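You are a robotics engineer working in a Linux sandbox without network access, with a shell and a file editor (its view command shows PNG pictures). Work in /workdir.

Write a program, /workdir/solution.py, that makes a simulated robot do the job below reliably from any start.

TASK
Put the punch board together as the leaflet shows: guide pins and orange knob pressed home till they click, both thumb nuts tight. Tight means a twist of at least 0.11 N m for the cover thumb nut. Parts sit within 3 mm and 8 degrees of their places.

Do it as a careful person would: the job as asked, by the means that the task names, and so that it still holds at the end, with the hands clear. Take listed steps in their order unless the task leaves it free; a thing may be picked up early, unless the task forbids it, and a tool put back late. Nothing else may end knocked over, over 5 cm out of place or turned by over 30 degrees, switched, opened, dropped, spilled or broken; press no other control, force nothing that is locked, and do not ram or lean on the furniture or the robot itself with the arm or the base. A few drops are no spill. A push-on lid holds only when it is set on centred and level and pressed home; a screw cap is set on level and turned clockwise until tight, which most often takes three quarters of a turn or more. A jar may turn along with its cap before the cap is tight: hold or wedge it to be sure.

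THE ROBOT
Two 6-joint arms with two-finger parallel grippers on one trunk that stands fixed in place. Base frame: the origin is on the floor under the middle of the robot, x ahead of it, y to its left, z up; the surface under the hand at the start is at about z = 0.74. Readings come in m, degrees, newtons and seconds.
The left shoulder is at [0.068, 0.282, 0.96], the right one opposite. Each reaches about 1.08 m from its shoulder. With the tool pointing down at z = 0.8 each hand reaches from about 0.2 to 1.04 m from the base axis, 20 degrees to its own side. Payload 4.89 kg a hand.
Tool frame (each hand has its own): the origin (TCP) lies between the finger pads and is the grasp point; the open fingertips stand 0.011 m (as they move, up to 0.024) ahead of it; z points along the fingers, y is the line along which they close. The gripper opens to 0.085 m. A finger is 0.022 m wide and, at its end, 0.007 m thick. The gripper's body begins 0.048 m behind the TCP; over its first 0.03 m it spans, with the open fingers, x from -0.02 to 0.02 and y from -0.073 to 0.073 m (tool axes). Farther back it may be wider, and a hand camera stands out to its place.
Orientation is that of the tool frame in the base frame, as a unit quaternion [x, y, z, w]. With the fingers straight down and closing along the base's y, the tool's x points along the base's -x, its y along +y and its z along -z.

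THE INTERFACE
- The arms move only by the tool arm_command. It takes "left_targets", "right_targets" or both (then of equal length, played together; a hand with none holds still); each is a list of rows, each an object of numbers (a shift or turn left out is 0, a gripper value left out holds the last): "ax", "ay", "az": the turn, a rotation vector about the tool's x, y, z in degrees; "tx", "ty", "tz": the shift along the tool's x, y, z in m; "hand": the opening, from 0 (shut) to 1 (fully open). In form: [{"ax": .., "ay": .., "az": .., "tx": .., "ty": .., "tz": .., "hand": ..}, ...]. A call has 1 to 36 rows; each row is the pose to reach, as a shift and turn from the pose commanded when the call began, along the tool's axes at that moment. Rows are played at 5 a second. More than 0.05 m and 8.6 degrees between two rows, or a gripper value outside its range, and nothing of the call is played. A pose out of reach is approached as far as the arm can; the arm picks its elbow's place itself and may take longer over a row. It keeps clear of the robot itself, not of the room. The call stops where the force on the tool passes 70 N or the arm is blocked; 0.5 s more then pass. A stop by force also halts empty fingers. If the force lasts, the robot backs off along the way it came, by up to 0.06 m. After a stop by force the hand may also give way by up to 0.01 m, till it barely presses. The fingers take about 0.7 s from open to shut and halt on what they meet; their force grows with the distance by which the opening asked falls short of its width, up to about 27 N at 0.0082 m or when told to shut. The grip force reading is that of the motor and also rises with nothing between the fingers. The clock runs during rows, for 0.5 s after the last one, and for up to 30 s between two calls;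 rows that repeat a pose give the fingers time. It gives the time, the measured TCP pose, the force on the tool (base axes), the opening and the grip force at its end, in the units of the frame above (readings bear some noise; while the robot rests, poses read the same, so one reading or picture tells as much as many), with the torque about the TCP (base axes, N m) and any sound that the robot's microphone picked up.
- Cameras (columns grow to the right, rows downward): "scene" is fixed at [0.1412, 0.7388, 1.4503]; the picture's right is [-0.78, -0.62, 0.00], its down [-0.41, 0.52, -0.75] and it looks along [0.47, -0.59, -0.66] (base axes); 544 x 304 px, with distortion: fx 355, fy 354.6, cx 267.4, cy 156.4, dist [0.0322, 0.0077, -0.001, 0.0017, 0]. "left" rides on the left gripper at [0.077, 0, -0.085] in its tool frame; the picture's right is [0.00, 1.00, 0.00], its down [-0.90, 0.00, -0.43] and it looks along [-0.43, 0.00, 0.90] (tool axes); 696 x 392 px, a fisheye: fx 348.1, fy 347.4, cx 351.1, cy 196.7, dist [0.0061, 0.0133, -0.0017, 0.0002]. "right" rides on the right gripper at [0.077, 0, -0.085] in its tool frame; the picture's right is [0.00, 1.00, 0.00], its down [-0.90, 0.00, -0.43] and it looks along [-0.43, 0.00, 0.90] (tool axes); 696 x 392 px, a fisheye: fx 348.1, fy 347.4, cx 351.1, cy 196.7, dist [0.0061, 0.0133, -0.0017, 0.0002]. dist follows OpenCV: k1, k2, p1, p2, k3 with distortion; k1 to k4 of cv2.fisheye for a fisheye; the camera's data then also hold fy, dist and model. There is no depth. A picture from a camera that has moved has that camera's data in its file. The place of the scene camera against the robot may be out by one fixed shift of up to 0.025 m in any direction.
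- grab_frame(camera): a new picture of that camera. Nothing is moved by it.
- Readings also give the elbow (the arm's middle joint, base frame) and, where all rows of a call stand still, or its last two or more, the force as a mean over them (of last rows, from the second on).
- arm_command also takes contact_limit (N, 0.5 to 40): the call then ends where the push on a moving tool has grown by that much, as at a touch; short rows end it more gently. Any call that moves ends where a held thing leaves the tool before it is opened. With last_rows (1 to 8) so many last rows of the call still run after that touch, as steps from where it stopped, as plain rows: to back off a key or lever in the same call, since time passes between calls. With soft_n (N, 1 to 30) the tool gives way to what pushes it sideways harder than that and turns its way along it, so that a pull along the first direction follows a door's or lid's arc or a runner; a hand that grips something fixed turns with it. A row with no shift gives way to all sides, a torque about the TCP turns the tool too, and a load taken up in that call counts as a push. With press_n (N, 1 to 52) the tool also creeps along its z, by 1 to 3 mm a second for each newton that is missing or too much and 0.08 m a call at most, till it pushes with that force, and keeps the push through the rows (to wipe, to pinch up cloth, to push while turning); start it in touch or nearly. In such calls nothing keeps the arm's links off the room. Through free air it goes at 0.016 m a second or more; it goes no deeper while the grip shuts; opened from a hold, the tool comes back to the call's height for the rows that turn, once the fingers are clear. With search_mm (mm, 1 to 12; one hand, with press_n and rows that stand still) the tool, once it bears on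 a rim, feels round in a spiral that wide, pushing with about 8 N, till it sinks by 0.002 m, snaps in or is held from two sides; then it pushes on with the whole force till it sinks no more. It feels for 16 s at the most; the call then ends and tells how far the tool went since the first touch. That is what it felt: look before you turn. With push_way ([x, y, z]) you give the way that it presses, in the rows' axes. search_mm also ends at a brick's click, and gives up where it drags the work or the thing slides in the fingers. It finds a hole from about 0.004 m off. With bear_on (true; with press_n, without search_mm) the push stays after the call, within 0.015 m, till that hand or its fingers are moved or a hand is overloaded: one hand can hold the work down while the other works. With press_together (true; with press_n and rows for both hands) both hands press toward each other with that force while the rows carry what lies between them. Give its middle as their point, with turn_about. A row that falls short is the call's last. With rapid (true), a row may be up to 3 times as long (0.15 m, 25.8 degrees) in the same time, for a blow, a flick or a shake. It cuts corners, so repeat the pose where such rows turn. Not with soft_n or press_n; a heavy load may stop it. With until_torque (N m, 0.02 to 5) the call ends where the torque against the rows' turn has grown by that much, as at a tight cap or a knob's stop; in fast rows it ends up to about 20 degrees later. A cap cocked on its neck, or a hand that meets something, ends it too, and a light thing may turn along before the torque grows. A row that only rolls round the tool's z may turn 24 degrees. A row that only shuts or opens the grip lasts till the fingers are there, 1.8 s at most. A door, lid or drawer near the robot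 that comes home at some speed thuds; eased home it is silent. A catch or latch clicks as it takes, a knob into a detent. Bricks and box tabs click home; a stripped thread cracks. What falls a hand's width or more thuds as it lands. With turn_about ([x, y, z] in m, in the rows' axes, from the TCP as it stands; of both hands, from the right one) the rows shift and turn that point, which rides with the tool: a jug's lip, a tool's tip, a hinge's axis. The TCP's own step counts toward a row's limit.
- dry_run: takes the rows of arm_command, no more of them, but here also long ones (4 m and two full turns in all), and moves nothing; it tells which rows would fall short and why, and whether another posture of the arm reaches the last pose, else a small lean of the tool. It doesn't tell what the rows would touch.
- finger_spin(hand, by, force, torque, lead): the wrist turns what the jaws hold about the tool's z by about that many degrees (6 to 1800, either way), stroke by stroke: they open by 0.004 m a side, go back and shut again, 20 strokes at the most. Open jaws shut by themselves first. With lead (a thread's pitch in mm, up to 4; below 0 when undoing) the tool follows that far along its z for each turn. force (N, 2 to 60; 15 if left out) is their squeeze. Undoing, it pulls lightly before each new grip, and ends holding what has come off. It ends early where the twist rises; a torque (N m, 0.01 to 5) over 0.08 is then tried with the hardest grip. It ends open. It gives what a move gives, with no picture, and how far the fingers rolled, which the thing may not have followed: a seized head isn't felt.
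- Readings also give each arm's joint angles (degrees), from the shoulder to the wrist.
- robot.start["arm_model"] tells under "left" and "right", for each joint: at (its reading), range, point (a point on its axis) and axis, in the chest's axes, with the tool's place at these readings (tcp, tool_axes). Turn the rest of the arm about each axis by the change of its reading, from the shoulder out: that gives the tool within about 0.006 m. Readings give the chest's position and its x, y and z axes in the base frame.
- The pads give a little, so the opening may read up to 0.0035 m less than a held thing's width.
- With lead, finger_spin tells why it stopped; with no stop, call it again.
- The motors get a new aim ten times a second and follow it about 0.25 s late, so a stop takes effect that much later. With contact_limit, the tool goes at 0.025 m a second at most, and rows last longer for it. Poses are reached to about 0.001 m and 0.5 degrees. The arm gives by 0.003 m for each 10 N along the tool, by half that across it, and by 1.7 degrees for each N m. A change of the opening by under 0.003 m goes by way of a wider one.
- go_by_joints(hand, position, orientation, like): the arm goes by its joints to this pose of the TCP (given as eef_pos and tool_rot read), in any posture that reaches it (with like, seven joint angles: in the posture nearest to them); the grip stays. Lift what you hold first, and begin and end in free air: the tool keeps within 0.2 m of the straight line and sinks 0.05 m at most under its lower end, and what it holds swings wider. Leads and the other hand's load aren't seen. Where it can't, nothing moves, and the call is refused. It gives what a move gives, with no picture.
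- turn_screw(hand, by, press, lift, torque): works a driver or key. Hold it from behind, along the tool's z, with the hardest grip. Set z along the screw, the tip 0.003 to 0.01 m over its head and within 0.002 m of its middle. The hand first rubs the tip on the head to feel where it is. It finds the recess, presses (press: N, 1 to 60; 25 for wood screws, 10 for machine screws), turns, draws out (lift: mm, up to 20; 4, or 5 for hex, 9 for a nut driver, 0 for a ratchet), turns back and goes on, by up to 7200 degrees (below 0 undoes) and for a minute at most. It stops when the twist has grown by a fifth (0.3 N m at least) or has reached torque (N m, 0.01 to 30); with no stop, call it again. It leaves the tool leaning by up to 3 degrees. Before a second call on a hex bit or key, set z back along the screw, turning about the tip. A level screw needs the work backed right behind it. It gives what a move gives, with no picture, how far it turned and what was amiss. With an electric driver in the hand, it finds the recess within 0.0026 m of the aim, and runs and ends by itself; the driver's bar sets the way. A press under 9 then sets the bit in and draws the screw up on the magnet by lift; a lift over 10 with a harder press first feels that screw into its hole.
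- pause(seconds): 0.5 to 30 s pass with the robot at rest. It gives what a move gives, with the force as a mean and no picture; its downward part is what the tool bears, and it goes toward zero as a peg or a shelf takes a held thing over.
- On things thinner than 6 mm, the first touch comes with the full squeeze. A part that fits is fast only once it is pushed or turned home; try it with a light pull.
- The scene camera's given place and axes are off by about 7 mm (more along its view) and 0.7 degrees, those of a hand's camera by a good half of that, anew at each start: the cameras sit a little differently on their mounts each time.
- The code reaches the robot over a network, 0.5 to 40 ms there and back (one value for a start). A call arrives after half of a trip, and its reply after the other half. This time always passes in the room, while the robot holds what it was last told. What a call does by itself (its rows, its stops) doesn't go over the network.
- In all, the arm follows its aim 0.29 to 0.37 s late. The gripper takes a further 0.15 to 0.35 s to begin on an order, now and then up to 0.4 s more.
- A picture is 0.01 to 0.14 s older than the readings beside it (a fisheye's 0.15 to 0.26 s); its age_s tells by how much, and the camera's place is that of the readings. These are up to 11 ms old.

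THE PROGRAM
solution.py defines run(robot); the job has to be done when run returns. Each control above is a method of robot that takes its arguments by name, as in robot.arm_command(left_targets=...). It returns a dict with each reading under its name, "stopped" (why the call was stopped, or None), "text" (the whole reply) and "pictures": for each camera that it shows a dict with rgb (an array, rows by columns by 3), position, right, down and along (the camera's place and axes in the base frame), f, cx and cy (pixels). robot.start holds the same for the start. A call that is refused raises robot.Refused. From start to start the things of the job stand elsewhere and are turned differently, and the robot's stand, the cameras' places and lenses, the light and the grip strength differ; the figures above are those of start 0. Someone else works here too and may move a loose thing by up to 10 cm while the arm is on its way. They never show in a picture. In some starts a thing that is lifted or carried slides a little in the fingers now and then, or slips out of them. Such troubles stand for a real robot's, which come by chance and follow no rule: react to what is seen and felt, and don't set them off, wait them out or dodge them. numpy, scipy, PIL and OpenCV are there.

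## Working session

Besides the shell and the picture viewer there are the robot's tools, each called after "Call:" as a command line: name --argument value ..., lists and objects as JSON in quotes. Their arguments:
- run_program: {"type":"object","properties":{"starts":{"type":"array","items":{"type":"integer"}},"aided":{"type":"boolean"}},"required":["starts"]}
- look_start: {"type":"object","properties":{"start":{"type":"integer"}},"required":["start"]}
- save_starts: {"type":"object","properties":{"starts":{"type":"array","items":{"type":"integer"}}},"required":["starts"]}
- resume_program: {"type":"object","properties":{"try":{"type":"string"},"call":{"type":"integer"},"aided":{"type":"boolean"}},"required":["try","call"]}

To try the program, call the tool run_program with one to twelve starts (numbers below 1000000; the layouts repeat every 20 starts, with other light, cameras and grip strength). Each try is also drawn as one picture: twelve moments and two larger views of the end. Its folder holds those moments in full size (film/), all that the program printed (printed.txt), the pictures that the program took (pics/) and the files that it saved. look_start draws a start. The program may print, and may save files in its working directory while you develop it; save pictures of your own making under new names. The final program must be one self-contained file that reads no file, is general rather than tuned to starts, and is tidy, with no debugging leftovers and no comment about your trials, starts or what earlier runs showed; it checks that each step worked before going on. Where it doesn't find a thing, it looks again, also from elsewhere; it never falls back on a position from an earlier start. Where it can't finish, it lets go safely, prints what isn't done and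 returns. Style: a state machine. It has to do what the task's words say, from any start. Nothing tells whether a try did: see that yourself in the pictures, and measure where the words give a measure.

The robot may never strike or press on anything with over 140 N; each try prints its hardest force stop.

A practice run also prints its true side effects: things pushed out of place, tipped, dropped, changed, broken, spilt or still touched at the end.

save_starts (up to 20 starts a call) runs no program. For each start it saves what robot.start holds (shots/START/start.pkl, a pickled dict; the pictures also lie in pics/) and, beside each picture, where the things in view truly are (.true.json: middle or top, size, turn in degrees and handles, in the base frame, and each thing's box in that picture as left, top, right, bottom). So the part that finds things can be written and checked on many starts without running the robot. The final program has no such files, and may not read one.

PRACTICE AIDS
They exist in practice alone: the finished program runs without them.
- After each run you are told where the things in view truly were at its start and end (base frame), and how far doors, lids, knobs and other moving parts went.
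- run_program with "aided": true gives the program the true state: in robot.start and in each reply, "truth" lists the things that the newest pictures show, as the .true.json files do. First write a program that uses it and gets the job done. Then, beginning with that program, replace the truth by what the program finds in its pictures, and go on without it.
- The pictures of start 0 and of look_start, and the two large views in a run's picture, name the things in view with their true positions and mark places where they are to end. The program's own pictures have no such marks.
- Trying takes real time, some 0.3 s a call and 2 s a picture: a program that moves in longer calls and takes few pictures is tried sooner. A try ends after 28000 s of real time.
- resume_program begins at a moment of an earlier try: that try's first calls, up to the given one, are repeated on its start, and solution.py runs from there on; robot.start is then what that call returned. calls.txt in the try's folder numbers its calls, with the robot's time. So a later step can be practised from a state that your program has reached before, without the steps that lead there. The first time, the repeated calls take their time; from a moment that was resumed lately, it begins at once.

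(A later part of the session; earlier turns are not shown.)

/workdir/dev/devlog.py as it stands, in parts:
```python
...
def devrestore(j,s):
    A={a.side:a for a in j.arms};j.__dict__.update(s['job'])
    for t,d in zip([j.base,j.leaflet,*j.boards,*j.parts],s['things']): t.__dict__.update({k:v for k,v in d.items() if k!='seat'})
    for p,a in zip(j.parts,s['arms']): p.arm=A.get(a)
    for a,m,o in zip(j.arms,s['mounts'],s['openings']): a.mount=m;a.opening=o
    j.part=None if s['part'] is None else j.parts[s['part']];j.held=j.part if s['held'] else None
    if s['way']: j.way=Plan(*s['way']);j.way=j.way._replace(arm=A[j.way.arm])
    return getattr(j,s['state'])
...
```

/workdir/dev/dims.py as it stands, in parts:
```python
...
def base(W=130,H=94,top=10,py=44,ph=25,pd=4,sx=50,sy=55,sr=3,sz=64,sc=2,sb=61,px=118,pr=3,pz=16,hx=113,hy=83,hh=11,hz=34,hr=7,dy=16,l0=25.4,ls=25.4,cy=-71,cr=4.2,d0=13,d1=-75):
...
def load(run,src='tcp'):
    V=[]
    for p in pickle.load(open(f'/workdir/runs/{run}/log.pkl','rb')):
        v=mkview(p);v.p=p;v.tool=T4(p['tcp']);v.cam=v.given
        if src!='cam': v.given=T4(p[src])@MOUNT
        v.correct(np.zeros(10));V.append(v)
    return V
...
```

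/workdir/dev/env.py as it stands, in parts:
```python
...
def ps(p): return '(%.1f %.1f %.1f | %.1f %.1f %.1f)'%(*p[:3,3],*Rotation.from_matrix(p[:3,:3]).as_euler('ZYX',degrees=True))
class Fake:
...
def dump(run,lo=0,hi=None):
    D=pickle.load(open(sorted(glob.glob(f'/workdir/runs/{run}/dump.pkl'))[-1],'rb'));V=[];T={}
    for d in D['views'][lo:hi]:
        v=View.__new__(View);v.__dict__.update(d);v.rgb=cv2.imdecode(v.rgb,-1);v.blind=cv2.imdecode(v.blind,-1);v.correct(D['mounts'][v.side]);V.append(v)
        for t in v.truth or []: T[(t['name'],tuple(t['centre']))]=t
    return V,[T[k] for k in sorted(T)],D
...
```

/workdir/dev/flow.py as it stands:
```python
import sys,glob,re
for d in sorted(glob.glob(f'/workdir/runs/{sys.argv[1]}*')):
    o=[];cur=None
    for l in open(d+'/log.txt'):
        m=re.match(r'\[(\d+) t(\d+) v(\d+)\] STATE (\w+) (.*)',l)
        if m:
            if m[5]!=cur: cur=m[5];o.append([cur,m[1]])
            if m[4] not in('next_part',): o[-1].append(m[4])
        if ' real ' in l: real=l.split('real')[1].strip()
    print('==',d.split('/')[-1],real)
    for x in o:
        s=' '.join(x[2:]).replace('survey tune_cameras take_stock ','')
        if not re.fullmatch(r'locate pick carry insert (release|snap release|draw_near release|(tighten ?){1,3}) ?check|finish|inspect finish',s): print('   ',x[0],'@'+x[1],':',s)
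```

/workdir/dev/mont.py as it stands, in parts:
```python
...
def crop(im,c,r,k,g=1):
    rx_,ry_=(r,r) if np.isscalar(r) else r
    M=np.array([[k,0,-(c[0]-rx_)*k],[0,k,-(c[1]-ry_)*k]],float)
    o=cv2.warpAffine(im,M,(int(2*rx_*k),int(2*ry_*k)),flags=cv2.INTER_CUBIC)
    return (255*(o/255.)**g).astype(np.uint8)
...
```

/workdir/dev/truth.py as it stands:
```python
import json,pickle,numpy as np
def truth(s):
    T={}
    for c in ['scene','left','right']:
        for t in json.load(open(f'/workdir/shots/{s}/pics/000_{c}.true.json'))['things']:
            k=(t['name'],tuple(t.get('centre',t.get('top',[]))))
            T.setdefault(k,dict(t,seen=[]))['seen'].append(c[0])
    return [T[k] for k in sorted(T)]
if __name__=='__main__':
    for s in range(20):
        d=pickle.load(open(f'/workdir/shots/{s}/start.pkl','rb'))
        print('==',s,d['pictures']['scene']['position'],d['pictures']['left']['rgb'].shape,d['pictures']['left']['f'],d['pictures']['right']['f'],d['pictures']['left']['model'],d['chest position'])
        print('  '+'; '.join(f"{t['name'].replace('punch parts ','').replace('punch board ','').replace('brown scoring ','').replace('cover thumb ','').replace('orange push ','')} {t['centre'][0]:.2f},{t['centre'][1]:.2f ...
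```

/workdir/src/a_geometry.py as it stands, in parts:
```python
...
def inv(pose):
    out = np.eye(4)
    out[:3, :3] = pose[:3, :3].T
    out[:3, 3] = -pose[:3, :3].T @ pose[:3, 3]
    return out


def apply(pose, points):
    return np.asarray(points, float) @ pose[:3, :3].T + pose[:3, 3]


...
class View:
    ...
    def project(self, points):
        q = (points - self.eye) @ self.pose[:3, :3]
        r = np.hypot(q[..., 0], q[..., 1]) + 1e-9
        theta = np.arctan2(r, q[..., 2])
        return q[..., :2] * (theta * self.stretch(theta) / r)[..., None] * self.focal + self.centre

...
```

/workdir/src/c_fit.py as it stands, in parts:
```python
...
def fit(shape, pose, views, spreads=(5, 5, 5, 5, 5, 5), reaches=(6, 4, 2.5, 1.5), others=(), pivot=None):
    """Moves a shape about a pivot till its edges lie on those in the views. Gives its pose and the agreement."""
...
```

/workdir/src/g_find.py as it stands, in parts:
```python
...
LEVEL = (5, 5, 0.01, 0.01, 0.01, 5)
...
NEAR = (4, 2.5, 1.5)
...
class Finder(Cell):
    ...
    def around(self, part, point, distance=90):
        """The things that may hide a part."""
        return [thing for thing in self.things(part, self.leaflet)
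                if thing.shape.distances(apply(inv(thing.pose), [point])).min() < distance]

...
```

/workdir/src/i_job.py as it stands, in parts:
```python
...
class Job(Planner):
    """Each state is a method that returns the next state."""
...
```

Call:
run_program --starts '[60,62,64,70,72,76,77,78]' --aided true

```text
start 60: the program ran to its end; ended at 2169 s after 872 calls; force stops 0; side effects: none; picture: runs/015_start60/film.png
truly, at the start (base frame, m): punch board base middle [0.68, -0.031, 0.772], turned -90.0 degrees; die block middle [0.663, 0.213, 0.753], turned 142.0 degrees; coil spring middle [0.607, 0.328, 0.753], turned -4.0 degrees; inch fence middle [0.539, 0.469, 0.745], turned -62.0 degrees; coil spring middle [0.705, 0.453, 0.747], turned -80.0 degrees; centimetre fence middle [0.499, 0.14, 0.749], turned 158.0 degrees; notch punch middle [0.573, -0.216, 0.764], turned 139.0 degrees; head cover middle [0.774, -0.239, 0.761], turned -144.0 degrees; brown scoring stylus middle [0.73, -0.43, 0.8], turned -90.0 degrees; guide pin middle [0.556, 0.354, 0.765], turned -85.0 degrees; guide pin middle [0.56, 0.304, 0.765], turned -85.0 degrees; cover thumb nut middle [0.865, -0.394, 0.747], turned -51.0 degrees; cover thumb nut middle [0.735, -0.341, 0.753], turned -86.0 degrees; orange push knob middle [0.495, -0.138, 0.753], turned -40.0 degrees; first punch parts board middle [0.634, 0.265, 0.749], turned -85.0 degrees; second punch parts board middle [0.645, -0.335, 0.754], turned -90.0 degrees
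truly, at the end (base frame, m): punch board base middle [0.669, -0.029, 0.772], turned -89.0 degrees; die block middle [0.712, -0.028, 0.752], turned -89.0 degrees; inch fence middle [0.722, 0.051, 0.755], turned -89.0 degrees; centimetre fence middle [0.726, -0.106, 0.755], turned -89.0 degrees; notch punch middle [0.713, -0.029, 0.772], turned -89.0 degrees; head cover middle [0.715, -0.028, 0.777], turned -89.0 degrees; brown scoring stylus middle [0.73, -0.43, 0.8], turned -90.0 degrees; guide pin middle [0.722, -0.041, 0.769], turned -164.0 degrees; cover thumb nut middle [0.722, 0.022, 0.801], turned -92.0 degrees; cover thumb nut middle [0.725, -0.078, 0.801], turned -72.0 degrees; orange push knob middle [0.709, -0.029, 0.802], turned -88.0 degrees; second punch parts board middle [0.645, -0.335, 0.754], turned -90.0 degrees; first punch parts board middle [0.634, 0.266, 0.749], turned -85.0 degrees
The orange knob slipped out of the hand.
Not done: orange knob, stylus (orange knob: 'survey' didn't lead on).

start 62: the program ran to its end; ended at 1322 s after 482 calls; force stops 0; side effects: none; picture: runs/015_start62/film.png
truly, at the start (base frame, m): punch board base middle [0.725, 0.015, 0.772], turned 95.0 degrees; die block middle [0.532, 0.414, 0.747], turned -2.0 degrees; coil spring middle [0.65, 0.32, 0.753], turned -131.0 degrees; inch fence middle [0.844, 0.439, 0.749], turned 152.0 degrees; coil spring middle [0.692, 0.217, 0.753], turned 37.0 degrees; centimetre fence middle [0.87, 0.312, 0.745], turned 99.0 degrees; notch punch middle [0.828, -0.475, 0.751], turned 156.0 degrees; head cover middle [0.795, -0.215, 0.761], turned -80.0 degrees; brown scoring stylus middle [0.763, -0.369, 0.8], turned -90.0 degrees; guide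 pin middle [0.625, 0.42, 0.765], turned -90.0 degrees; guide pin middle [0.625, 0.37, 0.765], turned -90.0 degrees; cover thumb nut middle [0.59, -0.417, 0.751], turned 173.0 degrees; cover thumb nut middle [0.653, -0.475, 0.747], turned 86.0 degrees; orange push knob middle [0.532, -0.086, 0.753], turned -174.0 degrees; first punch parts board middle [0.695, 0.325, 0.749], turned -90.0 degrees; second punch parts board middle [0.678, -0.274, 0.754], turned -90.0 degrees
truly, at the end (base frame, m): punch board base middle [0.72, 0.016, 0.772], turned 95.0 degrees; die block middle [0.676, 0.011, 0.752], turned 95.0 degrees; inch fence middle [0.672, -0.068, 0.755], turned 95.0 degrees; centimetre fence middle [0.658, 0.088, 0.755], turned 95.0 degrees; head cover middle [0.675, 0.012, 0.777], turned 95.0 degrees; brown scoring stylus middle [0.628, 0.119, 0.804], turned -56.0 degrees; cover thumb nut middle [0.661, 0.061, 0.801], turned 29.0 degrees; cover thumb nut middle [0.669, -0.039, 0.801], turned 82.0 degrees; orange push knob middle [0.682, 0.012, 0.796], turned -165.0 degrees; first punch parts board middle [0.695, 0.325, 0.749], turned -90.0 degrees; second punch parts board middle [0.679, -0.273, 0.754], turned -90.0 degrees
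The left thumb nut slipped out of the hand.
The punch board is put together.

start 64: the program ran to its end; ended at 1222 s after 425 calls; force stops 0; side effects: none; picture: runs/015_start64/film.png
truly, at the start (base frame, m): punch board base middle [0.79, -0.045, 0.772], turned -86.0 degrees; die block middle [0.611, 0.409, 0.751], turned -169.0 degrees; coil spring middle [0.717, 0.313, 0.753], turned 136.0 degrees; inch fence middle [0.789, 0.121, 0.745], turned 2.0 degrees; coil spring middle [0.621, -0.094, 0.747], turned 42.0 degrees; centimetre fence middle [0.845, 0.22, 0.751], turned -20.0 degrees; notch punch middle [0.891, -0.283, 0.751], turned 116.0 degrees; head cover middle [0.673, -0.339, 0.763], turned -2.0 degrees; brown scoring stylus middle [0.817, -0.431, 0.8], turned -91.0 degrees; guide pin middle [0.676, 0.374, 0.765], turned -88.0 degrees; guide pin middle [0.677, 0.324, 0.765], turned -88.0 degrees; cover thumb nut middle [0.575, -0.318, 0.747], turned 162.0 degrees; cover thumb nut middle [0.796, -0.25, 0.753], turned 13.0 degrees; orange push knob middle [0.939, -0.36, 0.753], turned -109.0 degrees; second punch parts board middle [0.733, -0.335, 0.754], turned -91.0 degrees; first punch parts board middle [0.748, 0.281, 0.749], turned -88.0 degrees
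truly, at the end (base frame, m): punch board base middle [0.789, -0.044, 0.772], turned -86.0 degrees; die block middle [0.833, -0.041, 0.752], turned -86.0 degrees; inch fence middle [0.839, 0.038, 0.755], turned -86.0 degrees; centimetre fence middle [0.85, -0.118, 0.755], turned -86.0 degrees; notch punch middle [0.836, -0.04, 0.773], turned -86.0 degrees; head cover middle [0.835, -0.041, 0.777], turned -86.0 degrees; brown scoring stylus middle [0.881, -0.149, 0.804], turned -65.0 degrees; guide pin middle [0.845, -0.053, 0.769], turned -149.0 degrees; cover thumb nut middle [0.841, 0.01, 0.801], turned 157.0 degrees; cover thumb nut middle [0.848, -0.09, 0.801], turned 18.0 degrees; orange push knob middle [0.828, -0.041, 0.797], turned -97.0 degrees; second punch parts board middle [0.733, -0.335, 0.754], turned -91.0 degrees; first punch parts board middle [0.749, 0.281, 0.749], turned -88.0 degrees
The punch board is put together.

start 70: the program ran to its end; ended at 1199 s after 429 calls; force stops 0; side effects: none; picture: runs/015_start70/film.png
truly, at the start (base frame, m): punch board base middle [0.704, 0.033, 0.772], turned 170.0 degrees; die block middle [0.846, 0.335, 0.753], turned -153.0 degrees; coil spring middle [0.918, 0.292, 0.747], turned -99.0 degrees; inch fence middle [0.677, 0.346, 0.751], turned -23.0 degrees; coil spring middle [0.741, 0.181, 0.747], turned 159.0 degrees; centimetre fence middle [0.876, 0.468, 0.75], turned 65.0 degrees; notch punch middle [0.967, -0.349, 0.751], turned -133.0 degrees; head cover middle [0.686, -0.43, 0.76], turned -89.0 degrees; brown scoring stylus middle [0.828, -0.333, 0.8], turned -87.0 degrees; guide pin middle [0.675, 0.47, 0.765], turned -90.0 degrees; guide pin middle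 [0.675, 0.42, 0.765], turned -90.0 degrees; cover thumb nut middle [0.578, -0.311, 0.747], turned 63.0 degrees; cover thumb nut middle [0.794, -0.259, 0.753], turned -164.0 degrees; orange push knob middle [0.927, -0.202, 0.753], turned 15.0 degrees; second punch parts board middle [0.738, -0.242, 0.754], turned -87.0 degrees; first punch parts board middle [0.745, 0.375, 0.749], turned -90.0 degrees
truly, at the end (base frame, m): punch board base middle [0.704, 0.033, 0.772], turned 169.0 degrees; die block middle [0.696, -0.011, 0.752], turned 169.0 degrees; inch fence middle [0.771, -0.036, 0.755], turned 169.0 degrees; centimetre fence middle [0.617, -0.006, 0.755], turned 169.0 degrees; notch punch middle [0.695, -0.013, 0.773], turned 169.0 degrees; head cover middle [0.695, -0.011, 0.777], turned 169.0 degrees; brown scoring stylus middle [0.579, -0.027, 0.804], turned -46.0 degrees; guide pin middle [0.681, -0.019, 0.769], turned -130.0 degrees; guide pin middle [0.707, -0.024, 0.769], turned -122.0 degrees; cover thumb nut middle [0.743, -0.03, 0.801], turned 60.0 degrees; cover thumb nut middle [0.645, -0.012, 0.801], turned 167.0 degrees; orange push knob middle [0.697, -0.005, 0.796], turned 64.0 degrees; first punch parts board middle [0.745, 0.375, 0.749], turned -90.0 degrees
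The punch board is put together.

start 72: the program ran to its end; ended at 1526 s after 578 calls; force stops 0; side effects: none; picture: runs/015_start72/film.png
truly, at the start (base frame, m): punch board base middle [0.667, -0.071, 0.772], turned -86.0 degrees; die block middle [0.735, 0.139, 0.753], turned -15.0 degrees; coil spring middle [0.666, 0.231, 0.753], turned -103.0 degrees; inch fence middle [0.678, 0.399, 0.749], turned 69.0 degrees; coil spring middle [0.58, 0.135, 0.753], turned 23.0 degrees; centimetre fence middle [0.589, 0.398, 0.749], turned -91.0 degrees; notch punch middle [0.534, -0.185, 0.751], turned -118.0 degrees; head cover middle [0.84, -0.177, 0.757], turned 86.0 degrees; brown scoring stylus middle [0.763, -0.493, 0.8], turned -93.0 degrees; guide pin middle [0.621, 0.333, 0.765], turned -88.0 degrees; guide pin middle [0.622, 0.283, 0.765], turned -88.0 degrees; cover thumb nut middle [0.692, -0.513, 0.753], turned -55.0 degrees; cover thumb nut middle [0.86, -0.297, 0.747], turned 54.0 degrees; orange push knob middle [0.544, -0.495, 0.756], turned -67.0 degrees; first punch parts board middle [0.693, 0.24, 0.749], turned -88.0 degrees; second punch parts board middle [0.683, -0.394, 0.754], turned -93.0 degrees
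truly, at the end (base frame, m): punch board base middle [0.664, -0.068, 0.772], turned -86.0 degrees; die block middle [0.708, -0.065, 0.752], turned -86.0 degrees; inch fence middle [0.714, 0.014, 0.755], turned -86.0 degrees; centimetre fence middle [0.724, -0.143, 0.755], turned -86.0 degrees; notch punch middle [0.71, -0.065, 0.773], turned -87.0 degrees; head cover middle [0.708, -0.065, 0.777], turned -87.0 degrees; cover thumb nut middle [0.722, -0.114, 0.801], turned -62.0 degrees; cover thumb nut middle [0.715, -0.014, 0.801], turned 21.0 degrees; orange push knob middle [0.702, -0.066, 0.796], turned -71.0 degrees; second punch parts board middle [0.683, -0.394, 0.754], turned -93.0 degrees; first punch parts board middle [0.693, 0.24, 0.749], turned -88.0 degrees
The head cover slipped out of the hand.
The punch board is put together.

start 76: the program ran to its end; ended at 1386 s after 500 calls; force stops 0; side effects: none; picture: runs/015_start76/film.png
truly, at the start (base frame, m): punch board base middle [0.664, -0.044, 0.772], turned -98.0 degrees; die block middle [0.805, 0.19, 0.753], turned 2.0 degrees; coil spring middle [0.667, 0.207, 0.753], turned -177.0 degrees; inch fence middle [0.573, 0.242, 0.751], turned -77.0 degrees; coil spring middle [0.818, 0.258, 0.753], turned 75.0 degrees; centimetre fence middle [0.819, 0.402, 0.749], turned 54.0 degrees; notch punch middle [0.528, -0.302, 0.751], turned -1.0 degrees; head cover middle [0.558, -0.443, 0.758], turned 107.0 degrees; brown scoring stylus middle [0.78, -0.43, 0.8], turned -90.0 degrees; guide pin middle [0.645, 0.374, 0.765], turned -99.0 degrees; guide pin middle [0.637, 0.325, 0.765], turned -99.0 degrees; cover thumb nut middle [0.929, -0.385, 0.747], turned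 -6.0 degrees; cover thumb nut middle [0.64, -0.332, 0.753], turned 81.0 degrees; orange push knob middle [0.829, -0.134, 0.753], turned 12.0 degrees; first punch parts board middle [0.699, 0.27, 0.749], turned -99.0 degrees; second punch parts board middle [0.695, -0.335, 0.754], turned -90.0 degrees
truly, at the end (base frame, m): punch board base middle [0.665, -0.044, 0.772], turned -98.0 degrees; die block middle [0.709, -0.05, 0.752], turned -98.0 degrees; inch fence middle [0.73, 0.026, 0.755], turned -98.0 degrees; centimetre fence middle [0.709, -0.13, 0.755], turned -98.0 degrees; notch punch middle [0.711, -0.051, 0.773], turned -98.0 degrees; head cover middle [0.71, -0.05, 0.777], turned -98.0 degrees; brown scoring stylus middle [0.732, -0.167, 0.804], turned -52.0 degrees; guide pin middle [0.718, -0.065, 0.769], turned -179.0 degrees; guide pin middle [0.722, -0.039, 0.769], turned -161.0 degrees; cover thumb nut middle [0.726, -0.002, 0.801], turned -29.0 degrees; cover thumb nut middle [0.713, -0.101, 0.801], turned 87.0 degrees; orange push knob middle [0.703, -0.05, 0.796], turned -23.0 degrees; second punch parts board middle [0.695, -0.335, 0.754], turned -90.0 degrees; first punch parts board middle [0.7, 0.27, 0.749], turned -99.0 degrees
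The die block slipped out of the hand.
The punch board is put together.

start 77: the program ran to its end; ended at 2551 s after 1060 calls; force stops 0; side effects: none; picture: runs/015_start77/film.png
truly, at the start (base frame, m): punch board base middle [0.883, -0.024, 0.772], turned 40.0 degrees; die block middle [0.704, 0.369, 0.751], turned 99.0 degrees; coil spring middle [0.679, 0.008, 0.747], turned -88.0 degrees; inch fence middle [1.041, 0.375, 0.745], turned -154.0 degrees; coil spring middle [0.743, 0.282, 0.753], turned 119.0 degrees; centimetre fence middle [0.816, 0.486, 0.745], turned 55.0 degrees; notch punch middle [0.651, -0.442, 0.751], turned 69.0 degrees; head cover middle [0.973, -0.252, 0.761], turned 145.0 degrees; brown scoring stylus middle [0.933, -0.431, 0.8], turned -92.0 degrees; guide pin middle [0.775, 0.37, 0.765], turned -90.0 degrees; guide pin middle [0.775, 0.32, 0.765], turned -90.0 degrees; cover thumb nut middle [0.952, -0.398, 0.753], turned 141.0 degrees; cover thumb nut middle [0.889, -0.463, 0.753], turned 27.0 degrees; orange push knob middle [0.68, -0.33, 0.753], turned -44.0 degrees; second punch parts board middle [0.85, -0.334, 0.754], turned -92.0 degrees; first punch parts board middle [0.845, 0.275, 0.749], turned -90.0 degrees
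truly, at the end (base frame, m): punch board base middle [0.901, -0.025, 0.772], turned 37.0 degrees; die block middle [0.874, 0.01, 0.752], turned 37.0 degrees; inch fence middle [0.805, -0.029, 0.755], turned 37.0 degrees; centimetre fence middle [0.931, 0.065, 0.755], turned 37.0 degrees; head cover middle [0.872, 0.011, 0.777], turned 37.0 degrees; brown scoring stylus middle [0.933, -0.431, 0.8], turned -92.0 degrees; cover thumb nut middle [0.828, -0.011, 0.801], turned -138.0 degrees; cover thumb nut middle [0.908, 0.049, 0.801], turned -5.0 degrees; orange push knob middle [0.717, 0.04, 0.753], turned -45.0 degrees
Not done: orange knob, stylus (orange knob: 'insert' didn't lead on).

start 78: the program ran to its end; ended at 1362 s after 501 calls; force stops 0; side effects: none; picture: runs/015_start78/film.png
truly, at the start (base frame, m): punch board base middle [0.822, 0.091, 0.772], turned -90.0 degrees; die block middle [0.667, 0.284, 0.752], turned 11.0 degrees; coil spring middle [0.677, 0.177, 0.747], turned -127.0 degrees; inch fence middle [0.739, 0.572, 0.745], turned 13.0 degrees; coil spring middle [0.614, 0.01, 0.747], turned -162.0 degrees; centimetre fence middle [0.637, 0.42, 0.745], turned -110.0 degrees; notch punch middle [0.759, -0.278, 0.757], turned 0.0 degrees; head cover middle [0.857, -0.123, 0.763], turned 158.0 degrees; brown scoring stylus middle [0.88, -0.33, 0.8], turned -90.0 degrees; guide pin middle [0.725, 0.47, 0.765], turned -90.0 degrees; guide pin middle [0.725, 0.42, 0.765], turned -90.0 degrees; cover thumb nut middle [0.798, -0.229, 0.753], turned -102.0 degrees; cover thumb nut middle [0.705, -0.39, 0.747], turned 17.0 degrees; orange push knob middle [0.633, 0.07, 0.753], turned -109.0 degrees; first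 punch parts board middle [0.795, 0.375, 0.749], turned -90.0 degrees; second punch parts board middle [0.795, -0.235, 0.754], turned -90.0 degrees
truly, at the end (base frame, m): punch board base middle [0.819, 0.093, 0.772], turned -90.0 degrees; die block middle [0.864, 0.093, 0.752], turned -90.0 degrees; inch fence middle [0.874, 0.171, 0.755], turned -90.0 degrees; centimetre fence middle [0.875, 0.015, 0.755], turned -90.0 degrees; head cover middle [0.864, 0.093, 0.777], turned -90.0 degrees; brown scoring stylus middle [0.902, -0.019, 0.804], turned -80.0 degrees; cover thumb nut middle [0.874, 0.043, 0.801], turned -126.0 degrees; cover thumb nut middle [0.874, 0.143, 0.801], turned 88.0 degrees; orange push knob middle [0.858, 0.092, 0.796], turned -75.0 degrees; first punch parts board middle [0.795, 0.375, 0.749], turned -90.0 degrees
The punch board is put together.
```

```bash
cd /workdir; sed -i 's/locate pick carry/locate pick grasp carry/' dev/flow.py; python3 dev/flow.py 015 | cut -c1-420; sed -n '/STATE next_part right thumb/,$p' runs/015_start60/log.txt | grep -v "rec \|route\|flat" | head -50 | cut -c1-250
```

```text
== 015_start60 3268.51 cpu 361.02
    orange knob @376 : locate pick grasp carry insert snap withdraw carry insert snap release check search locate pick grasp carry insert snap withdraw carry insert snap release check search locate pick grasp carry insert snap withdraw put_aside lay_down locate pick grasp carry recover search locate pick grasp carry insert snap release check search locate pick grasp carry insert snap withdraw carry insert snap releas
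== 015_start62 1845.92 cpu 165.01
    left thumb nut @321 : locate pick grasp carry recover search locate pick grasp carry insert tighten tighten tighten check
    right thumb nut @373 : locate pick grasp lay_down locate pick grasp carry insert tighten tighten tighten check
    stylus @447 : locate pick grasp carry insert release check inspect finish
== 015_start64 1691.22 cpu 141.20
    stylus @392 : locate pick grasp carry insert release check inspect finish
== 015_start70 1665.53 cpu 141.00
    stylus @395 : locate pick grasp carry insert release check inspect finish
== 015_start72 2025.54 cpu 254.82
    notch punch @205 : locate pick grasp carry insert release check search check search locate pick grasp carry insert release check
    head cover @365 : locate pick grasp carry recover search locate pick grasp carry insert draw_near release check
    orange knob @475 : locate survey take_stock locate pick grasp carry insert snap release check
    stylus @544 : locate pick grasp carry insert release check inspect finish
== 015_start76 1873.12 cpu 157.72
    die block @0 : locate pick grasp carry recover search locate pick grasp carry insert release check
    left spring @175 : locate search locate pick grasp carry insert release check
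    stylus @449 : locate pick grasp carry insert withdraw carry insert withdraw carry insert release check inspect finish
== 015_start77 3783.89 cpu 356.01
    head cover @285 : locate pick grasp lay_down locate pick grasp carry insert draw_near release check
    left thumb nut @335 : locate pick grasp lay_down locate pick grasp carry insert tighten tighten tighten check
    right thumb nut @381 : locate pick grasp lay_down locate pick grasp carry insert tighten tighten tighten check
    orange knob @428 : locate pick grasp carry insert snap withdraw carry insert snap release check search check search survey take_stock locate pick grasp carry insert snap withdraw carry insert snap release check search locate pick grasp carry insert snap withdraw put_aside lay_down locate search locate pick grasp carry insert snap release check search locate pick grasp carry insert snap withdraw carry insert snap 
== 015_start78 1890.99 cpu 150.19
    left thumb nut @308 : locate pick grasp lay_down locate pick grasp carry insert tighten tighten tighten check
    right thumb nut @355 : locate pick grasp lay_down locate pick grasp carry insert tighten tighten tighten check
    orange knob @402 : locate pick grasp carry insert snap withdraw carry insert snap release check push check
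    stylus @466 : locate pick grasp carry insert release check inspect finish
[376 t1128 v116] STATE next_part right thumb nut
[376 t1128 v116]    host notch punch (-0.2 55.3 15.0 | -0.6 -1.0 3.8) 0.63 TRUE [717. -28. 773.] tilt 4 z [0.753, 0.792]
[376 t1128 v116] STATE locate orange knob
[380 t1134 v118] located (494.8 -137.7 740.0 | 138.9 0.0 -0.0) [ 494.81 -137.75  752.5 ] True TRUE [ 495. -138.  753.] tilt 0 z [0.74, 0.766]
[380 t1134 v118] STATE pick orange knob
[380 t1134 v118] plan True 1.35 right hold (-0.7 0.0 37.3 | -0.0 -4.0 180.0) pick (495.5 -137.5 777.3 | -159.7 -4.0 180.0) put (707.9 -27.2 820.2 | -177.9 -0.2 -179.0) 44 0
[383 t1142 v119] hover (495.2 -137.5 739.9 | 138.9 0.1 -0.3) 0.53 0.51
[384 t1144 v119] down (0.4 0.4 0.3 | -0.1 0.2 -0.2) [-0.4  0.   0. ]
[384 t1144 v119] STATE grasp orange knob
[385 t1146 v119] gripped 29.70 [-0.11  0.    0.2 ]
[386 t1148 v119] STATE carry orange knob
[389 t1155 v120] slide False [-0.    0.16  0.  ] [-0. -0. -0.] 0.39 w 29.70 expect [706.73 -28.13 818.66] TRUE [707. -28. 819.] tilt 4 z [0.804, 0.834]
[389 t1155 v120] base (671.3 -29.9 740.0 | -88.0 0.0 0.0) 0.84
[389 t1155 v120] STATE insert orange knob
[391 t1159 v120] home 12.07 [-1.02 -0.22] [0.7 0.2 0.1]
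[392 t1159 v121] slide False [0.   0.15 0.  ] [-0. -0. -0.] 0.39 w 29.70 expect [707.93 -27.83 807.46] TRUE [708. -28. 808.] tilt 4 z [0.793, 0.823]
[393 t1165 v121]    pressed 9 [709.1 -28.  827.1] [ 0.1  -0.69  6.97] False
[395 t1168 v121] searched 7.17 [1.68 0.08] [-1.   0.1  3.6]
[395 t1168 v121] STATE snap orange knob
[396 t1171 v121]    pressed 12 [709.2 -27.3 826.1] [-2.75 -0.22 10.89] False
[398 t1174 v121] snap 6.57 [ 2.28 -0.62] [-0.1   0.62  1.03] False
[399 t1177 v121]    pressed 15 [709.3 -27.  825.6] [-3.44 -1.41 13.81] False
[401 t1180 v121] snap 6.77 [2.68 0.18] [ 0.21 -0.11  0.01] False
[402 t1180 v122] slide False [0.   0.27 0.  ] [-0.  0. -0.] 0.40 w 29.70 expect [711.53 -27.43 802.15] TRUE [711. -27. 803.] tilt 3 z [0.789, 0.817]
[402 t1180 v122] STATE withdraw orange knob
[403 t1182 v122] STATE carry orange knob
[406 t1184 v123] slide False [ 0.    0.24 -0.5 ] [-0. -0. -0.] 0.47 w 29.70 expect [707.43 -28.03 818.45] TRUE [707. -28. 819.] tilt 3 z [0.805, 0.833]
[406 t1184 v123] base (671.4 -29.7 740.0 | -88.0 0.0 0.0) 0.85
[406 t1184 v123] STATE insert orange knob
[408 t1188 v123] home 11.67 [-0.61  0.15] [-0.3  0.7  0.2]
[409 t1188 v124] slide False [ 0.    0.26 -1.  ] [-0. -0. -0.] 0.43 w 29.70 expect [708.33 -27.23 807.05] TRUE [708. -27. 808.] tilt 3 z [0.794, 0.822]
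[410 t1195 v124]    pressed 9 [709.5 -27.2 825.9] [-0.61 -0.64  7.29] False
[412 t1198 v124] searched 6.17 [ 1.99 -0.15] [0.6 0.2 0.7]
[412 t1198 v124] STATE snap orange knob
[413 t1201 v124]    pressed 12 [709.3 -27.  825.5] [-2.26 -1.44 10.99] False
[415 t1204 v124] snap 6.07 [ 1.89 -0.05] [0.23 0.03 1.  ] False
[416 t1207 v124]    pressed 15 [709.3 -26.9 825.2] [-3.22 -1.82 13.25] False
[418 t1209 v124] snap 6.07 [ 1.99 -0.05] [0.14 0.18 1.42] False
[418 t1209 v124] STATE release orange knob
[421 t1214 v124] STATE check orange knob
[425 t1220 v126] base (671.5 -30.0 740.0 | -87.9 0.0 0.0) 0.87
[425 t1220 v126]    seat orange knob (-1.1 38.0 41.7 | -0.6 -0.7 3.4) 0.41 [ 0.43 -1.23  0.53] False TRUE [714. -28. 801.] tilt 14 z [0.783, 0.818]
[429 t1227 v128] base (671.4 -30.0 740.0 | -87.9 0.0 0.0) 0.85
[429 t1227 v128]    seat orange knob (-1.6 38.7 43.8 | -0.6 -0.2 6.1) 0.33 [0.64 0.83 2.42] False TRUE [714. -28. 801.] tilt 14 z [0.783, 0.818]
[429 t1227 v128] STATE search orange knob
[441 t1243 v134] base (671.2 -29.8 740.0 | -88.0 0.0 0.0) 0.85
[441 t1243 v134] found orange knob (710.3 -27.4 788.2 | -3.2 13.5 0.0) 0.48
[441 t1243 v134] STATE locate orange knob
[449 t1263 v138] located (710.2 -27.3 788.2 | 1.4 13.9 1.3) [713.23 -27.48 800.31] False TRUE [714. -28. 801.] tilt 14 z [0.783, 0.818]
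[449 t1263 v138] STATE pick orange knob
```

```bash
cd /workdir && for d in runs/015_start*; do echo "== $d"; grep -h "seat die\|seat head\|host notch\|seat notch" $d/log.txt | cut -d']' -f2- | cut -c1-150; sed -n '/STATE insert orange/,/STATE release orange/p' $d/log.txt | grep "home\|searched\|snap [0-9-]" | head -4 | cut -d']' -f2- | tr '\n' ';'; echo; grep -h "seat orange\|final head" $d/log.txt | cut -d']' -f2- | cut -c1-150 | head -3; done
```

```text
== runs/015_start60
    seat die block (0.5 43.5 4.9 | 0.0 -0.2 -0.2) 0.84 [0.65 0.29 0.28] False TRUE [716. -30. 752.] tilt 0 z [0.745, 0.76]
    seat notch punch (-0.1 55.3 14.9 | -0.6 -1.5 3.3) 0.73 [ 0.48 -0.04  3.63] False TRUE [718. -29. 773.] tilt 3 z [0.754, 0.792]
    seat head cover (0.5 45.4 20.6 | -0.2 -0.2 -0.7) 0.68 [0.74 0.61 0.75] False TRUE [719. -30. 777.] tilt 0 z [0.76, 0.794]
    host notch punch (-0.2 55.3 15.0 | -0.6 -1.0 3.8) 0.63 TRUE [717. -28. 773.] tilt 4 z [0.753, 0.792]
 home 12.07 [-1.02 -0.22] [0.7 0.2 0.1]; searched 7.17 [1.68 0.08] [-1.   0.1  3.6]; snap 6.57 [ 2.28 -0.62] [-0.1   0.62  1.03] False; snap 6.77 [2.68 0.18] [ 0.21 -0.11  0.01] False;
    seat orange knob (-1.1 38.0 41.7 | -0.6 -0.7 3.4) 0.41 [ 0.43 -1.23  0.53] False TRUE [714. -28. 801.] tilt 14 z [0.783, 0.818]
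    seat orange knob (-1.6 38.7 43.8 | -0.6 -0.2 6.1) 0.33 [0.64 0.83 2.42] False TRUE [714. -28. 801.] tilt 14 z [0.783, 0.818]
    seat orange knob (-1.1 38.9 43.7 | -0.6 -0.1 9.7) 0.29 [0.87 0.61 5.95] False TRUE [713. -27. 801.] tilt 14 z [0.783, 0.818]
== runs/015_start62
    seat die block (-0.2 44.6 4.7 | -0.2 0.2 -0.1) 0.82 [0.62 0.13 0.27] False TRUE [680.  10. 752.] tilt 0 z [0.745, 0.76]
    seat notch punch (-2.6 55.8 14.5 | -0.5 1.9 1.6) 0.74 [ 2.09 -0.1   2.53] False TRUE [674.   9. 773.] tilt 2 z [0.754, 0.791]
    seat head cover (-0.2 46.0 20.8 | 0.1 0.3 1.3) 0.67 [0.68 0.76 1.31] False TRUE [676.  11. 777.] tilt 0 z [0.76, 0.794]
    host notch punch (-2.2 56.3 14.7 | -0.5 2.1 3.2) 0.72 TRUE [674.  10. 773.] tilt 4 z [0.753, 0.792]
 home 1.73 [0.85 0.21] [ 0.5 -0.8  1.1]; snap 1.03 [-0.25  0.91] [1.73 0.99 1.  ] True;
    seat orange knob (-0.4 39.4 43.1 | -0.5 1.5 5.0) 0.66 [1.17 0.28 1.93] False TRUE [682.  12. 796.] tilt 4 z [0.782, 0.81]
    final head cover 0.53 [0.47 1.41 0.56]
== runs/015_start64
    seat die block (-0.3 43.9 4.9 | 0.4 0.3 -0.2) 0.88 [0.32 0.26 0.51] False TRUE [834. -42. 752.] tilt 0 z [0.745, 0.76]
    seat notch punch (-0.1 55.2 14.4 | -0.8 -1.3 1.8) 0.73 [ 0.54 -0.48  2.63] False TRUE [836. -41. 773.] tilt 2 z [0.754, 0.792]
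    seat head cover (-0.1 45.3 20.5 | -0.1 -0.3 -0.3) 0.68 [0.41 0.47 0.47] False TRUE [836. -42. 777.] tilt 0 z [0.76, 0.794]
    host notch punch (-0.3 55.2 14.7 | -0.8 -0.8 2.7) 0.65 TRUE [835. -40. 773.] tilt 3 z [0.754, 0.792]
 home 11.83 [-0.72  0.09] [0.1 0.  0.5]; searched 0.83 [ 1.08 -0.31] [-0.7  0.7  2.1];
    seat orange knob (-0.6 39.1 43.4 | -0.8 -0.3 1.7) 0.68 [0.56 0.49 1.08] False TRUE [828. -41. 797.] tilt 2 z [0.783, 0.81]
    final head cover 0.72 [ 1.26 -0.21  0.65]
== runs/015_start70
    seat die block (0.4 44.0 4.8 | -0.1 -0.5 -0.1) 0.84 [0.37 0.25 0.53] False TRUE [696. -10. 752.] tilt 0 z [0.745, 0.76]
    seat notch punch (0.3 56.0 15.2 | -0.2 -0.6 2.8) 0.72 [0.74 0.4  2.89] False TRUE [696. -13. 773.] tilt 1 z [0.754, 0.791]
    seat head cover (-0.0 46.0 19.8 | -0.1 0.2 2.1) 0.64 [ 0.41 -0.19  2.14] False TRUE [696. -11. 777.] tilt 0 z [0.76, 0.794]
    host notch punch (0.4 56.5 15.4 | 0.0 -0.5 4.0) 0.72 TRUE [695. -13. 773.] tilt 3 z [0.754, 0.792]
 home 1.28 [0.3  0.41] [0.5 0.4 0.8]; snap 0.08 [-0.    0.21] [ 0.97 -2.46  0.62] True;
    seat orange knob (0.5 39.5 43.6 | 0.0 -0.8 3.8) 0.67 [0.28 0.36 0.34] False TRUE [697.  -5. 796.] tilt 4 z [0.782, 0.81]
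    final head cover 0.66 [0.51 0.08 0.12]
== runs/015_start72
    seat die block (0.5 43.9 5.0 | 0.1 0.1 -0.3) 0.89 [0.51 0.42 0.37] False TRUE [711. -68. 752.] tilt 0 z [0.745, 0.76]
    seat notch punch (-1.3 54.8 14.2 | 0.9 0.8 1.4) 0.42 [ 1.2  -0.38  1.78] False TRUE [711. -68. 773.] tilt 4 z [0.754, 0.792]
    seat notch punch (-1.3 54.7 14.2 | 1.3 1.7 0.9) 0.43 [ 0.93 -0.39  2.27] False TRUE [711. -68. 773.] tilt 4 z [0.754, 0.792]
    seat notch punch (1.5 55.9 11.4 | 0.2 -0.9 1.4) 0.46 [ 1.32 -3.21  1.65] False TRUE [711. -68. 773.] tilt 4 z [0.754, 0.792]
    seat notch punch (0.4 55.2 13.4 | 0.3 -0.2 1.2) 0.42 [ 0.56 -1.22  1.26] False TRUE [711. -68. 773.] tilt 4 z [0.754, 0.792]
    seat notch punch (0.6 55.6 15.1 | -0.1 -0.3 2.2) 0.74 [0.59 0.34 2.2 ] False TRUE [711. -66. 773.] tilt 3 z [0.754, 0.792]
    seat head cover (-0.1 44.2 20.6 | -0.4 -0.2 -0.8) 0.70 [0.58 0.62 0.93] False TRUE [709. -66. 777.] tilt 0 z [0.76, 0.794]
    host notch punch (1.0 56.0 14.6 | -0.2 -1.6 3.2) 0.64 TRUE [710. -65. 773.] tilt 4 z [0.753, 0.792]
 home 2.80 [-0.3  -0.06] [-1.5 -0.5  1.3]; snap 1.70 [-0.3  -0.16] [-0.07  0.21  1.02] True;
    seat orange knob (0.7 39.2 43.7 | -0.1 -1.2 3.9) 0.63 [0.79 1.   0.76] False TRUE [702. -66. 796.] tilt 4 z [0.782, 0.81]
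    final head cover 0.62 [ 0.45 -0.3   1.13]
== runs/015_start76
    seat die block (0.5 44.4 4.7 | -0.1 -0.0 -0.6) 0.87 [0.69 0.1  0.6 ] False TRUE [708. -51. 752.] tilt 0 z [0.745, 0.76]
    seat notch punch (1.5 56.2 14.7 | -0.5 -1.4 2.6) 0.73 [ 0.49 -0.05  2.97] False TRUE [711. -52. 773.] tilt 2 z [0.754, 0.792]
    seat head cover (-0.2 44.5 20.5 | -0.1 -0.1 -0.1) 0.67 [0.52 0.49 0.14] False TRUE [709. -50. 777.] tilt 0 z [0.76, 0.794]
    host notch punch (2.3 55.7 14.7 | -0.5 -2.1 2.9) 0.60 TRUE [711. -51. 773.] tilt 4 z [0.753, 0.792]
 home 4.11 [-0.2   0.31] [ 0.6 -0.6  1.2]; snap 2.71 [0.7  0.21] [2.54 0.29 0.44] False; snap -0.19 [-0.2   0.51] [1.53 0.38 0.65] True;
    seat orange knob (0.8 39.0 43.9 | -0.5 -1.1 3.0) 0.67 [0.35 0.93 1.01] False TRUE [703. -49. 796.] tilt 4 z [0.782, 0.81]
    final head cover 0.66 [ 0.8  -0.08  0.17]
== runs/015_start77
    seat die block (-0.7 44.4 5.5 | -0.0 0.5 0.3) 0.85 [0.77 0.9  0.57] False TRUE [855.  10. 752.] tilt 0 z [0.745, 0.76]
    seat notch punch (0.9 55.8 14.6 | -0.1 0.7 1.6) 0.71 [ 0.78 -0.03  1.69] False TRUE [854.  13. 773.] tilt 2 z [0.754, 0.792]
    seat head cover (-1.2 46.5 20.5 | 0.0 0.0 0.5) 0.64 [1.84 0.51 0.52] False TRUE [850.  13. 777.] tilt 0 z [0.76, 0.794]
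    host notch punch (1.0 57.1 15.3 | 0.2 -0.1 6.2) 0.67 TRUE [851.  15. 773.] tilt 4 z [0.753, 0.792]
 home 13.13 [ 1.21 -1.51] [0.7 0.4 0.4]; searched 10.33 [ 2.71 -6.61] [0.3 1.1 0.5]; snap 10.63 [ 2.51 -6.01] [ 0.22  0.03 -0.19] False; snap 9.73 [ 2.71 -6.81] [-0.9   1.74  1.37] False;
    seat orange knob (0.2 39.4 47.1 | 0.2 0.4 6.0) 0.32 [0.77 4.53 0.6 ] False TRUE [863.   4. 805.] tilt 14 z [0.788, 0.822]
    seat orange knob (0.5 39.1 47.3 | 0.2 -0.6 5.3) 0.32 [0.59 4.73 1.04] False TRUE [863.   4. 805.] tilt 14 z [0.788, 0.822]
    seat orange knob (0.4 41.1 44.9 | 0.3 0.7 10.7) 0.39 [1.08 2.15 4.56] False TRUE [863.   4. 805.] tilt 14 z [0.788, 0.822]
== runs/015_start78
    seat die block (0.5 44.3 4.9 | 0.2 0.1 -0.5) 0.86 [0.64 0.33 0.53] False TRUE [866.  90. 752.] tilt 0 z [0.745, 0.76]
    seat notch punch (0.1 56.1 15.2 | -0.4 -0.7 2.8) 0.72 [0.58 0.34 2.93] False TRUE [869.  91. 773.] tilt 2 z [0.754, 0.792]
    seat head cover (0.2 44.7 20.9 | -0.5 -0.1 -0.8) 0.62 [0.19 0.92 0.98] False TRUE [867.  91. 777.] tilt 0 z [0.76, 0.794]
    host notch punch (-0.7 56.1 15.0 | -0.4 0.4 3.5) 0.61 TRUE [868.  93. 773.] tilt 4 z [0.753, 0.792]
 home 12.17 [-0.87  0.08] [-0.7 -0.3  1.1]; searched 3.77 [ 4.23 -0.62] [-0.5  0.3  2.7]; snap 3.47 [ 4.63 -0.32] [0.31 0.   1.17] False; snap 4.07 [ 3.53 -1.12] [0.44 0.86 0.16] False;
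    seat orange knob (0.9 38.9 45.1 | -0.3 1.6 2.6) 0.63 [1.73 2.03 1.47] False TRUE [858.  92. 797.] tilt 4 z [0.783, 0.812]
    seat orange knob (1.5 38.9 43.8 | -0.4 0.6 2.8) 0.62 [2.19 0.75 0.82] True TRUE [858.  92. 796.] tilt 4 z [0.782, 0.81]
    final head cover 0.65 [0.61 0.39 0.61]
```

```bash
cd /workdir && cat > tmp/t1.py <<'E'
exec(open('dev/env.py').read())
ims=[]
for run in ('015_start60','015_start77','015_start64','015_start70'):
    D=pickle.load(open(f'runs/{run}/dump.pkl','rb'));a=[s for s in D['snaps'] if s['part']==11][0];del D
    V,T,D=dump(run,a['v']-2,a['v']);j=Job(Fake(41));devrestore(j,dict(a,state='search'));c=j.parts[8];p=j.parts[5]
    cp,s=fit(c.shape,c.pose,V,LEVEL,NEAR,j.around(c,c.middle));B=inv(j.base.pose)
    print(run,ps(B@cp),s,'hole',apply(B@cp,(0,-4.9,33)),'stem',apply(B@p.pose,(0,-14.9,35.5)))
    ims+=[np.ascontiguousarray(crop(v.rgb,v.project(apply(cp,(0,-4.9,33))),42,3.6,.6))[:298,:298] for v in V]
cv2.imwrite('tmp/a.png',np.vstack([np.hstack(ims[k:k+4]) for k in range(0,len(ims),4)])[...,::-1])
E
python3 tmp/t1.py
```

```text
015_start60 (0.6 45.7 20.6 | -0.5 -0.2 -0.7) 0.601413493499265 hole [ 0.47 41.2  53.67] stem [-0.99 38.02 49.41]
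015_start77 (-1.0 46.6 20.5 | 0.2 0.0 0.5) 0.6726267509181059 hole [-1.01 41.45 53.46] stem [ 0.99 38.45 49.03]
015_start64 (-0.1 45.7 20.5 | -0.3 -0.3 -0.3) 0.6794062919419827 hole [-0.3  41.02 53.5 ] stem [-0.99 38.62 49.43]
015_start70 (-0.2 46.1 19.8 | -0.0 0.2 2.1) 0.652762876409067 hole [-0.03 40.01 52.62] stem [ 0.1  39.14 49.75]
```

View /workdir/tmp/a.png

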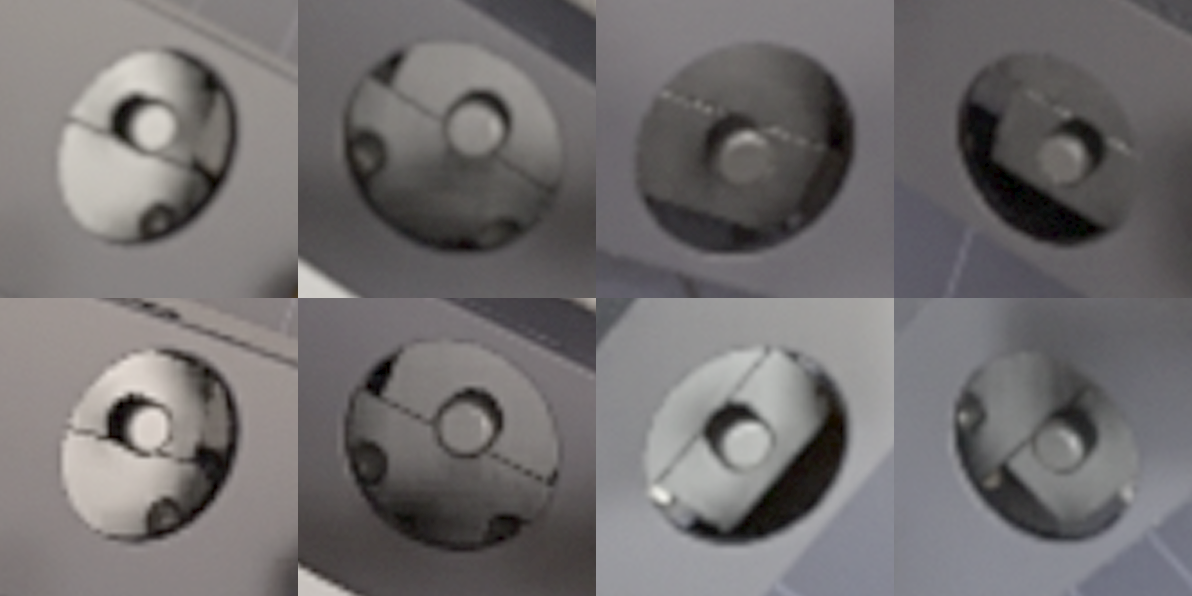

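```bash
cd /workdir && sed -n '/STATE insert orange/,$p' runs/015_start77/log.txt | grep "home\|searched\|snap [0-9-]\|plan \|slide" | head -32 | cut -d']' -f2- | cut -c1-190; echo; sed -n '/STATE insert orange/,$p' runs/015_start60/log.txt | grep "home\|searched" | cut -d']' -f2- | tr '\n' ';'; ls start0 start0/pics; cat runs/015_start60/calls.txt | sed -n '391,394p' | cut -c1-200; grep "^#393 " runs/015_start60/replies.txt
```

```text
 home 13.13 [ 1.21 -1.51] [0.7 0.4 0.4]
 slide False [ 0.   -0.02  0.  ] [-0.  0.  0.] 0.46 w 29.90 expect [857.67   6.5  808.  ] TRUE [858.   7. 808.] tilt 6 z [0.793, 0.823]
 searched 10.33 [ 2.71 -6.61] [0.3 1.1 0.5]
 snap 10.63 [ 2.51 -6.01] [ 0.22  0.03 -0.19] False
 snap 9.73 [ 2.71 -6.81] [-0.9   1.74  1.37] False
 slide True [-0.17  0.05 -3.5 ] [-0.  0.  0.] 0.37 w 29.80 expect [859.07   1.36 804.61] TRUE [861.   0. 806.] tilt 19 z [0.787, 0.826]
 slide False [0.   0.04 0.  ] [ 0.  0. -0.] 0.35 w 29.80 expect [857.25   5.82 817.39] TRUE [859.   4. 816.] tilt 20 z [0.797, 0.835]
 home 14.10 [ 0.67 -1.04] [-0.2 -0.4  0.3]
 slide False [0.   0.06 0.  ] [0. 0. 0.] 0.38 w 29.80 expect [862.08   5.79 809.09] TRUE [864.   4. 808.] tilt 20 z [0.788, 0.827]
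 searched 12.20 [-2.13 -2.24] [-0.6  0.2  2.6]
 snap 12.10 [-2.03 -2.04] [-1.    1.87  1.39] False
 snap 12.10 [-1.73 -2.14] [-0.61  1.59  1.32] False
 plan True 1.91 left hold (1.5 -0.0 38.0 | -0.0 9.0 180.0) pick (859.6 7.0 830.0 | -68.5 -4.8 -176.3) put (863.2 6.8 820.5 | 127.2 2.8 180.0) 44 0
 slide False [ 0.02 -0.05  0.5 ] [ 0.  0. -0.] 0.40 w 29.40 expect [864.02   6.13 819.13] TRUE [864.   6. 819.] tilt 6 z [0.804, 0.834]
 home 13.23 [ 0.48 -0.75] [0.2 0.  0.8]
 slide False [ 0.03 -0.08  0.5 ] [ 0.  0. -0.] 0.39 w 29.40 expect [862.84   6.76 808.23] TRUE [863.   6. 808.] tilt 6 z [0.793, 0.823]
 searched 6.53 [-2.62  4.05] [-0.7 -0.6  3.1]
 snap 6.53 [-2.92  3.65] [0.35 0.12 0.94] False
 snap 6.63 [-3.82  3.85] [ 0.32 -0.06  1.57] False
 slide True [0.12 0.05 2.  ] [-0. -0.  0.] 0.41 w 29.40 expect [858.77  11.27 801.62] TRUE [859.  10. 802.] tilt 2 z [0.788, 0.816]
 slide False [ 0.02 -0.01  0.5 ] [ 0.  0. -0.] 0.30 w 29.40 expect [864.48   6.12 817.33] TRUE [865.   5. 820.] tilt 2 z [0.806, 0.833]
 home 9.33 [ 0.78 -0.74] [ 0.2 -0.1  0.3]
 slide False [ 0.02 -0.05  0.5 ] [-0.  0.  0.] 0.30 w 29.40 expect [863.72   6.8  804.33] TRUE [864.   6. 807.] tilt 2 z [0.793, 0.82]
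 searched 3.43 [-6.12  2.96] [-0.4  0.8 -0.9]
 snap 2.83 [-6.62  3.56] [1.07 0.26 1.21] False
 snap 2.43 [-6.12  3.26] [ 1.05 -0.41  0.88] False
 plan True 2.22 left hold (-1.5 0.0 38.0 | -0.0 -9.0 180.0) pick (855.7 13.0 825.1 | 139.9 5.9 -176.0) put (864.6 6.2 820.5 | -52.9 -2.8 -180.0) 44 0
 slide False [ 0.05 -0.02 -1.  ] [-0. -0. -0.] 0.47 w 30.20 expect [864.83   5.3  819.28] TRUE [865.   5. 820.] tilt 6 z [0.805, 0.835]
 home 12.78 [ 0.23 -0.94] [ 0.2 -0.1  0.2]
 slide False [ 0.02  0.03 -0.5 ] [ 0. -0.  0.] 0.41 w 30.20 expect [864.03   6.4  807.78] TRUE [864.   7. 808.] tilt 6 z [0.793, 0.823]
 searched 5.08 [-6.57  3.06] [1.7 0.5 2.2]
 snap 5.88 [-6.67  2.56] [ 0.17  0.71 -0.13] False

 home 12.07 [-1.02 -0.22] [0.7 0.2 0.1]; searched 7.17 [1.68 0.08] [-1.   0.1  3.6]; home 11.67 [-0.61  0.15] [-0.3  0.7  0.2]; searched 6.17 [ 1.99 -0.15] [0.6 0.2 0.7]; home 12.08 [-0.93  0.61] [ 1.   0.5 -0.1]; searched 6.98 [ 1.47 -1.29] [-1.1 -0.1  1. ]; home 11.98 [-0.19 -0.38] [-0.1  0.6 -0.2]; searched 6.28 [2.11 0.02] [1.4 1.  2.5]; home 14.16 [-1.51 -0.33] [-0.2 -1.1  0.4]; searched 11.46 [1.59 2.37] [-0.3 -0.2  0.5]; home 11.86 [-0.22  0.9 ] [ 0.4 -0.9 -0.6]; searched 6.26 [1.58 0.1 ] [-0.3  0.   2.2]; home 11.99 [-1.71 -0.26] [ 0.8 -0.4  0.5]; searched 11.38 [ 1.09 -1.74] [-0.2  0.3 -1. ]; home 10.88 [-1.23 -0.01] [ 0.6 -0.2  1.7]; searched 8.58 [ 1.27 -1.71] [ 0.2 -0.7  1.9];start0:
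pics

start0/pics:
000_left.json
000_left.png
000_right.json
000_right.png
000_scene.json
000_scene.png
391 1158.6 s arm_command
392 1158.6 s grab_frame
393 1165.3 s arm_command
394 1166.6 s arm_command
#393 t: 1165.3 | right_eef_pos: [0.7091, -0.028, 0.8271] | right_tool_rot: [-0.019, 1.0, -0.01, -0.001] | right_force: [-0.3, -1.3, 1.6] | right_mean force: [0.1, -0.69, 6.97] | right_moment: [-0.04, 0.04, -0.01] | right_width: 0.0297 | right_grip_force: 39.5 | the right tool went since the first touch: [0.0026, -0.0008, -0.0049] | stopped in row 11 (right hand): it sank and bears again, or is held from two sides; the commanded pose is now the measured one
```

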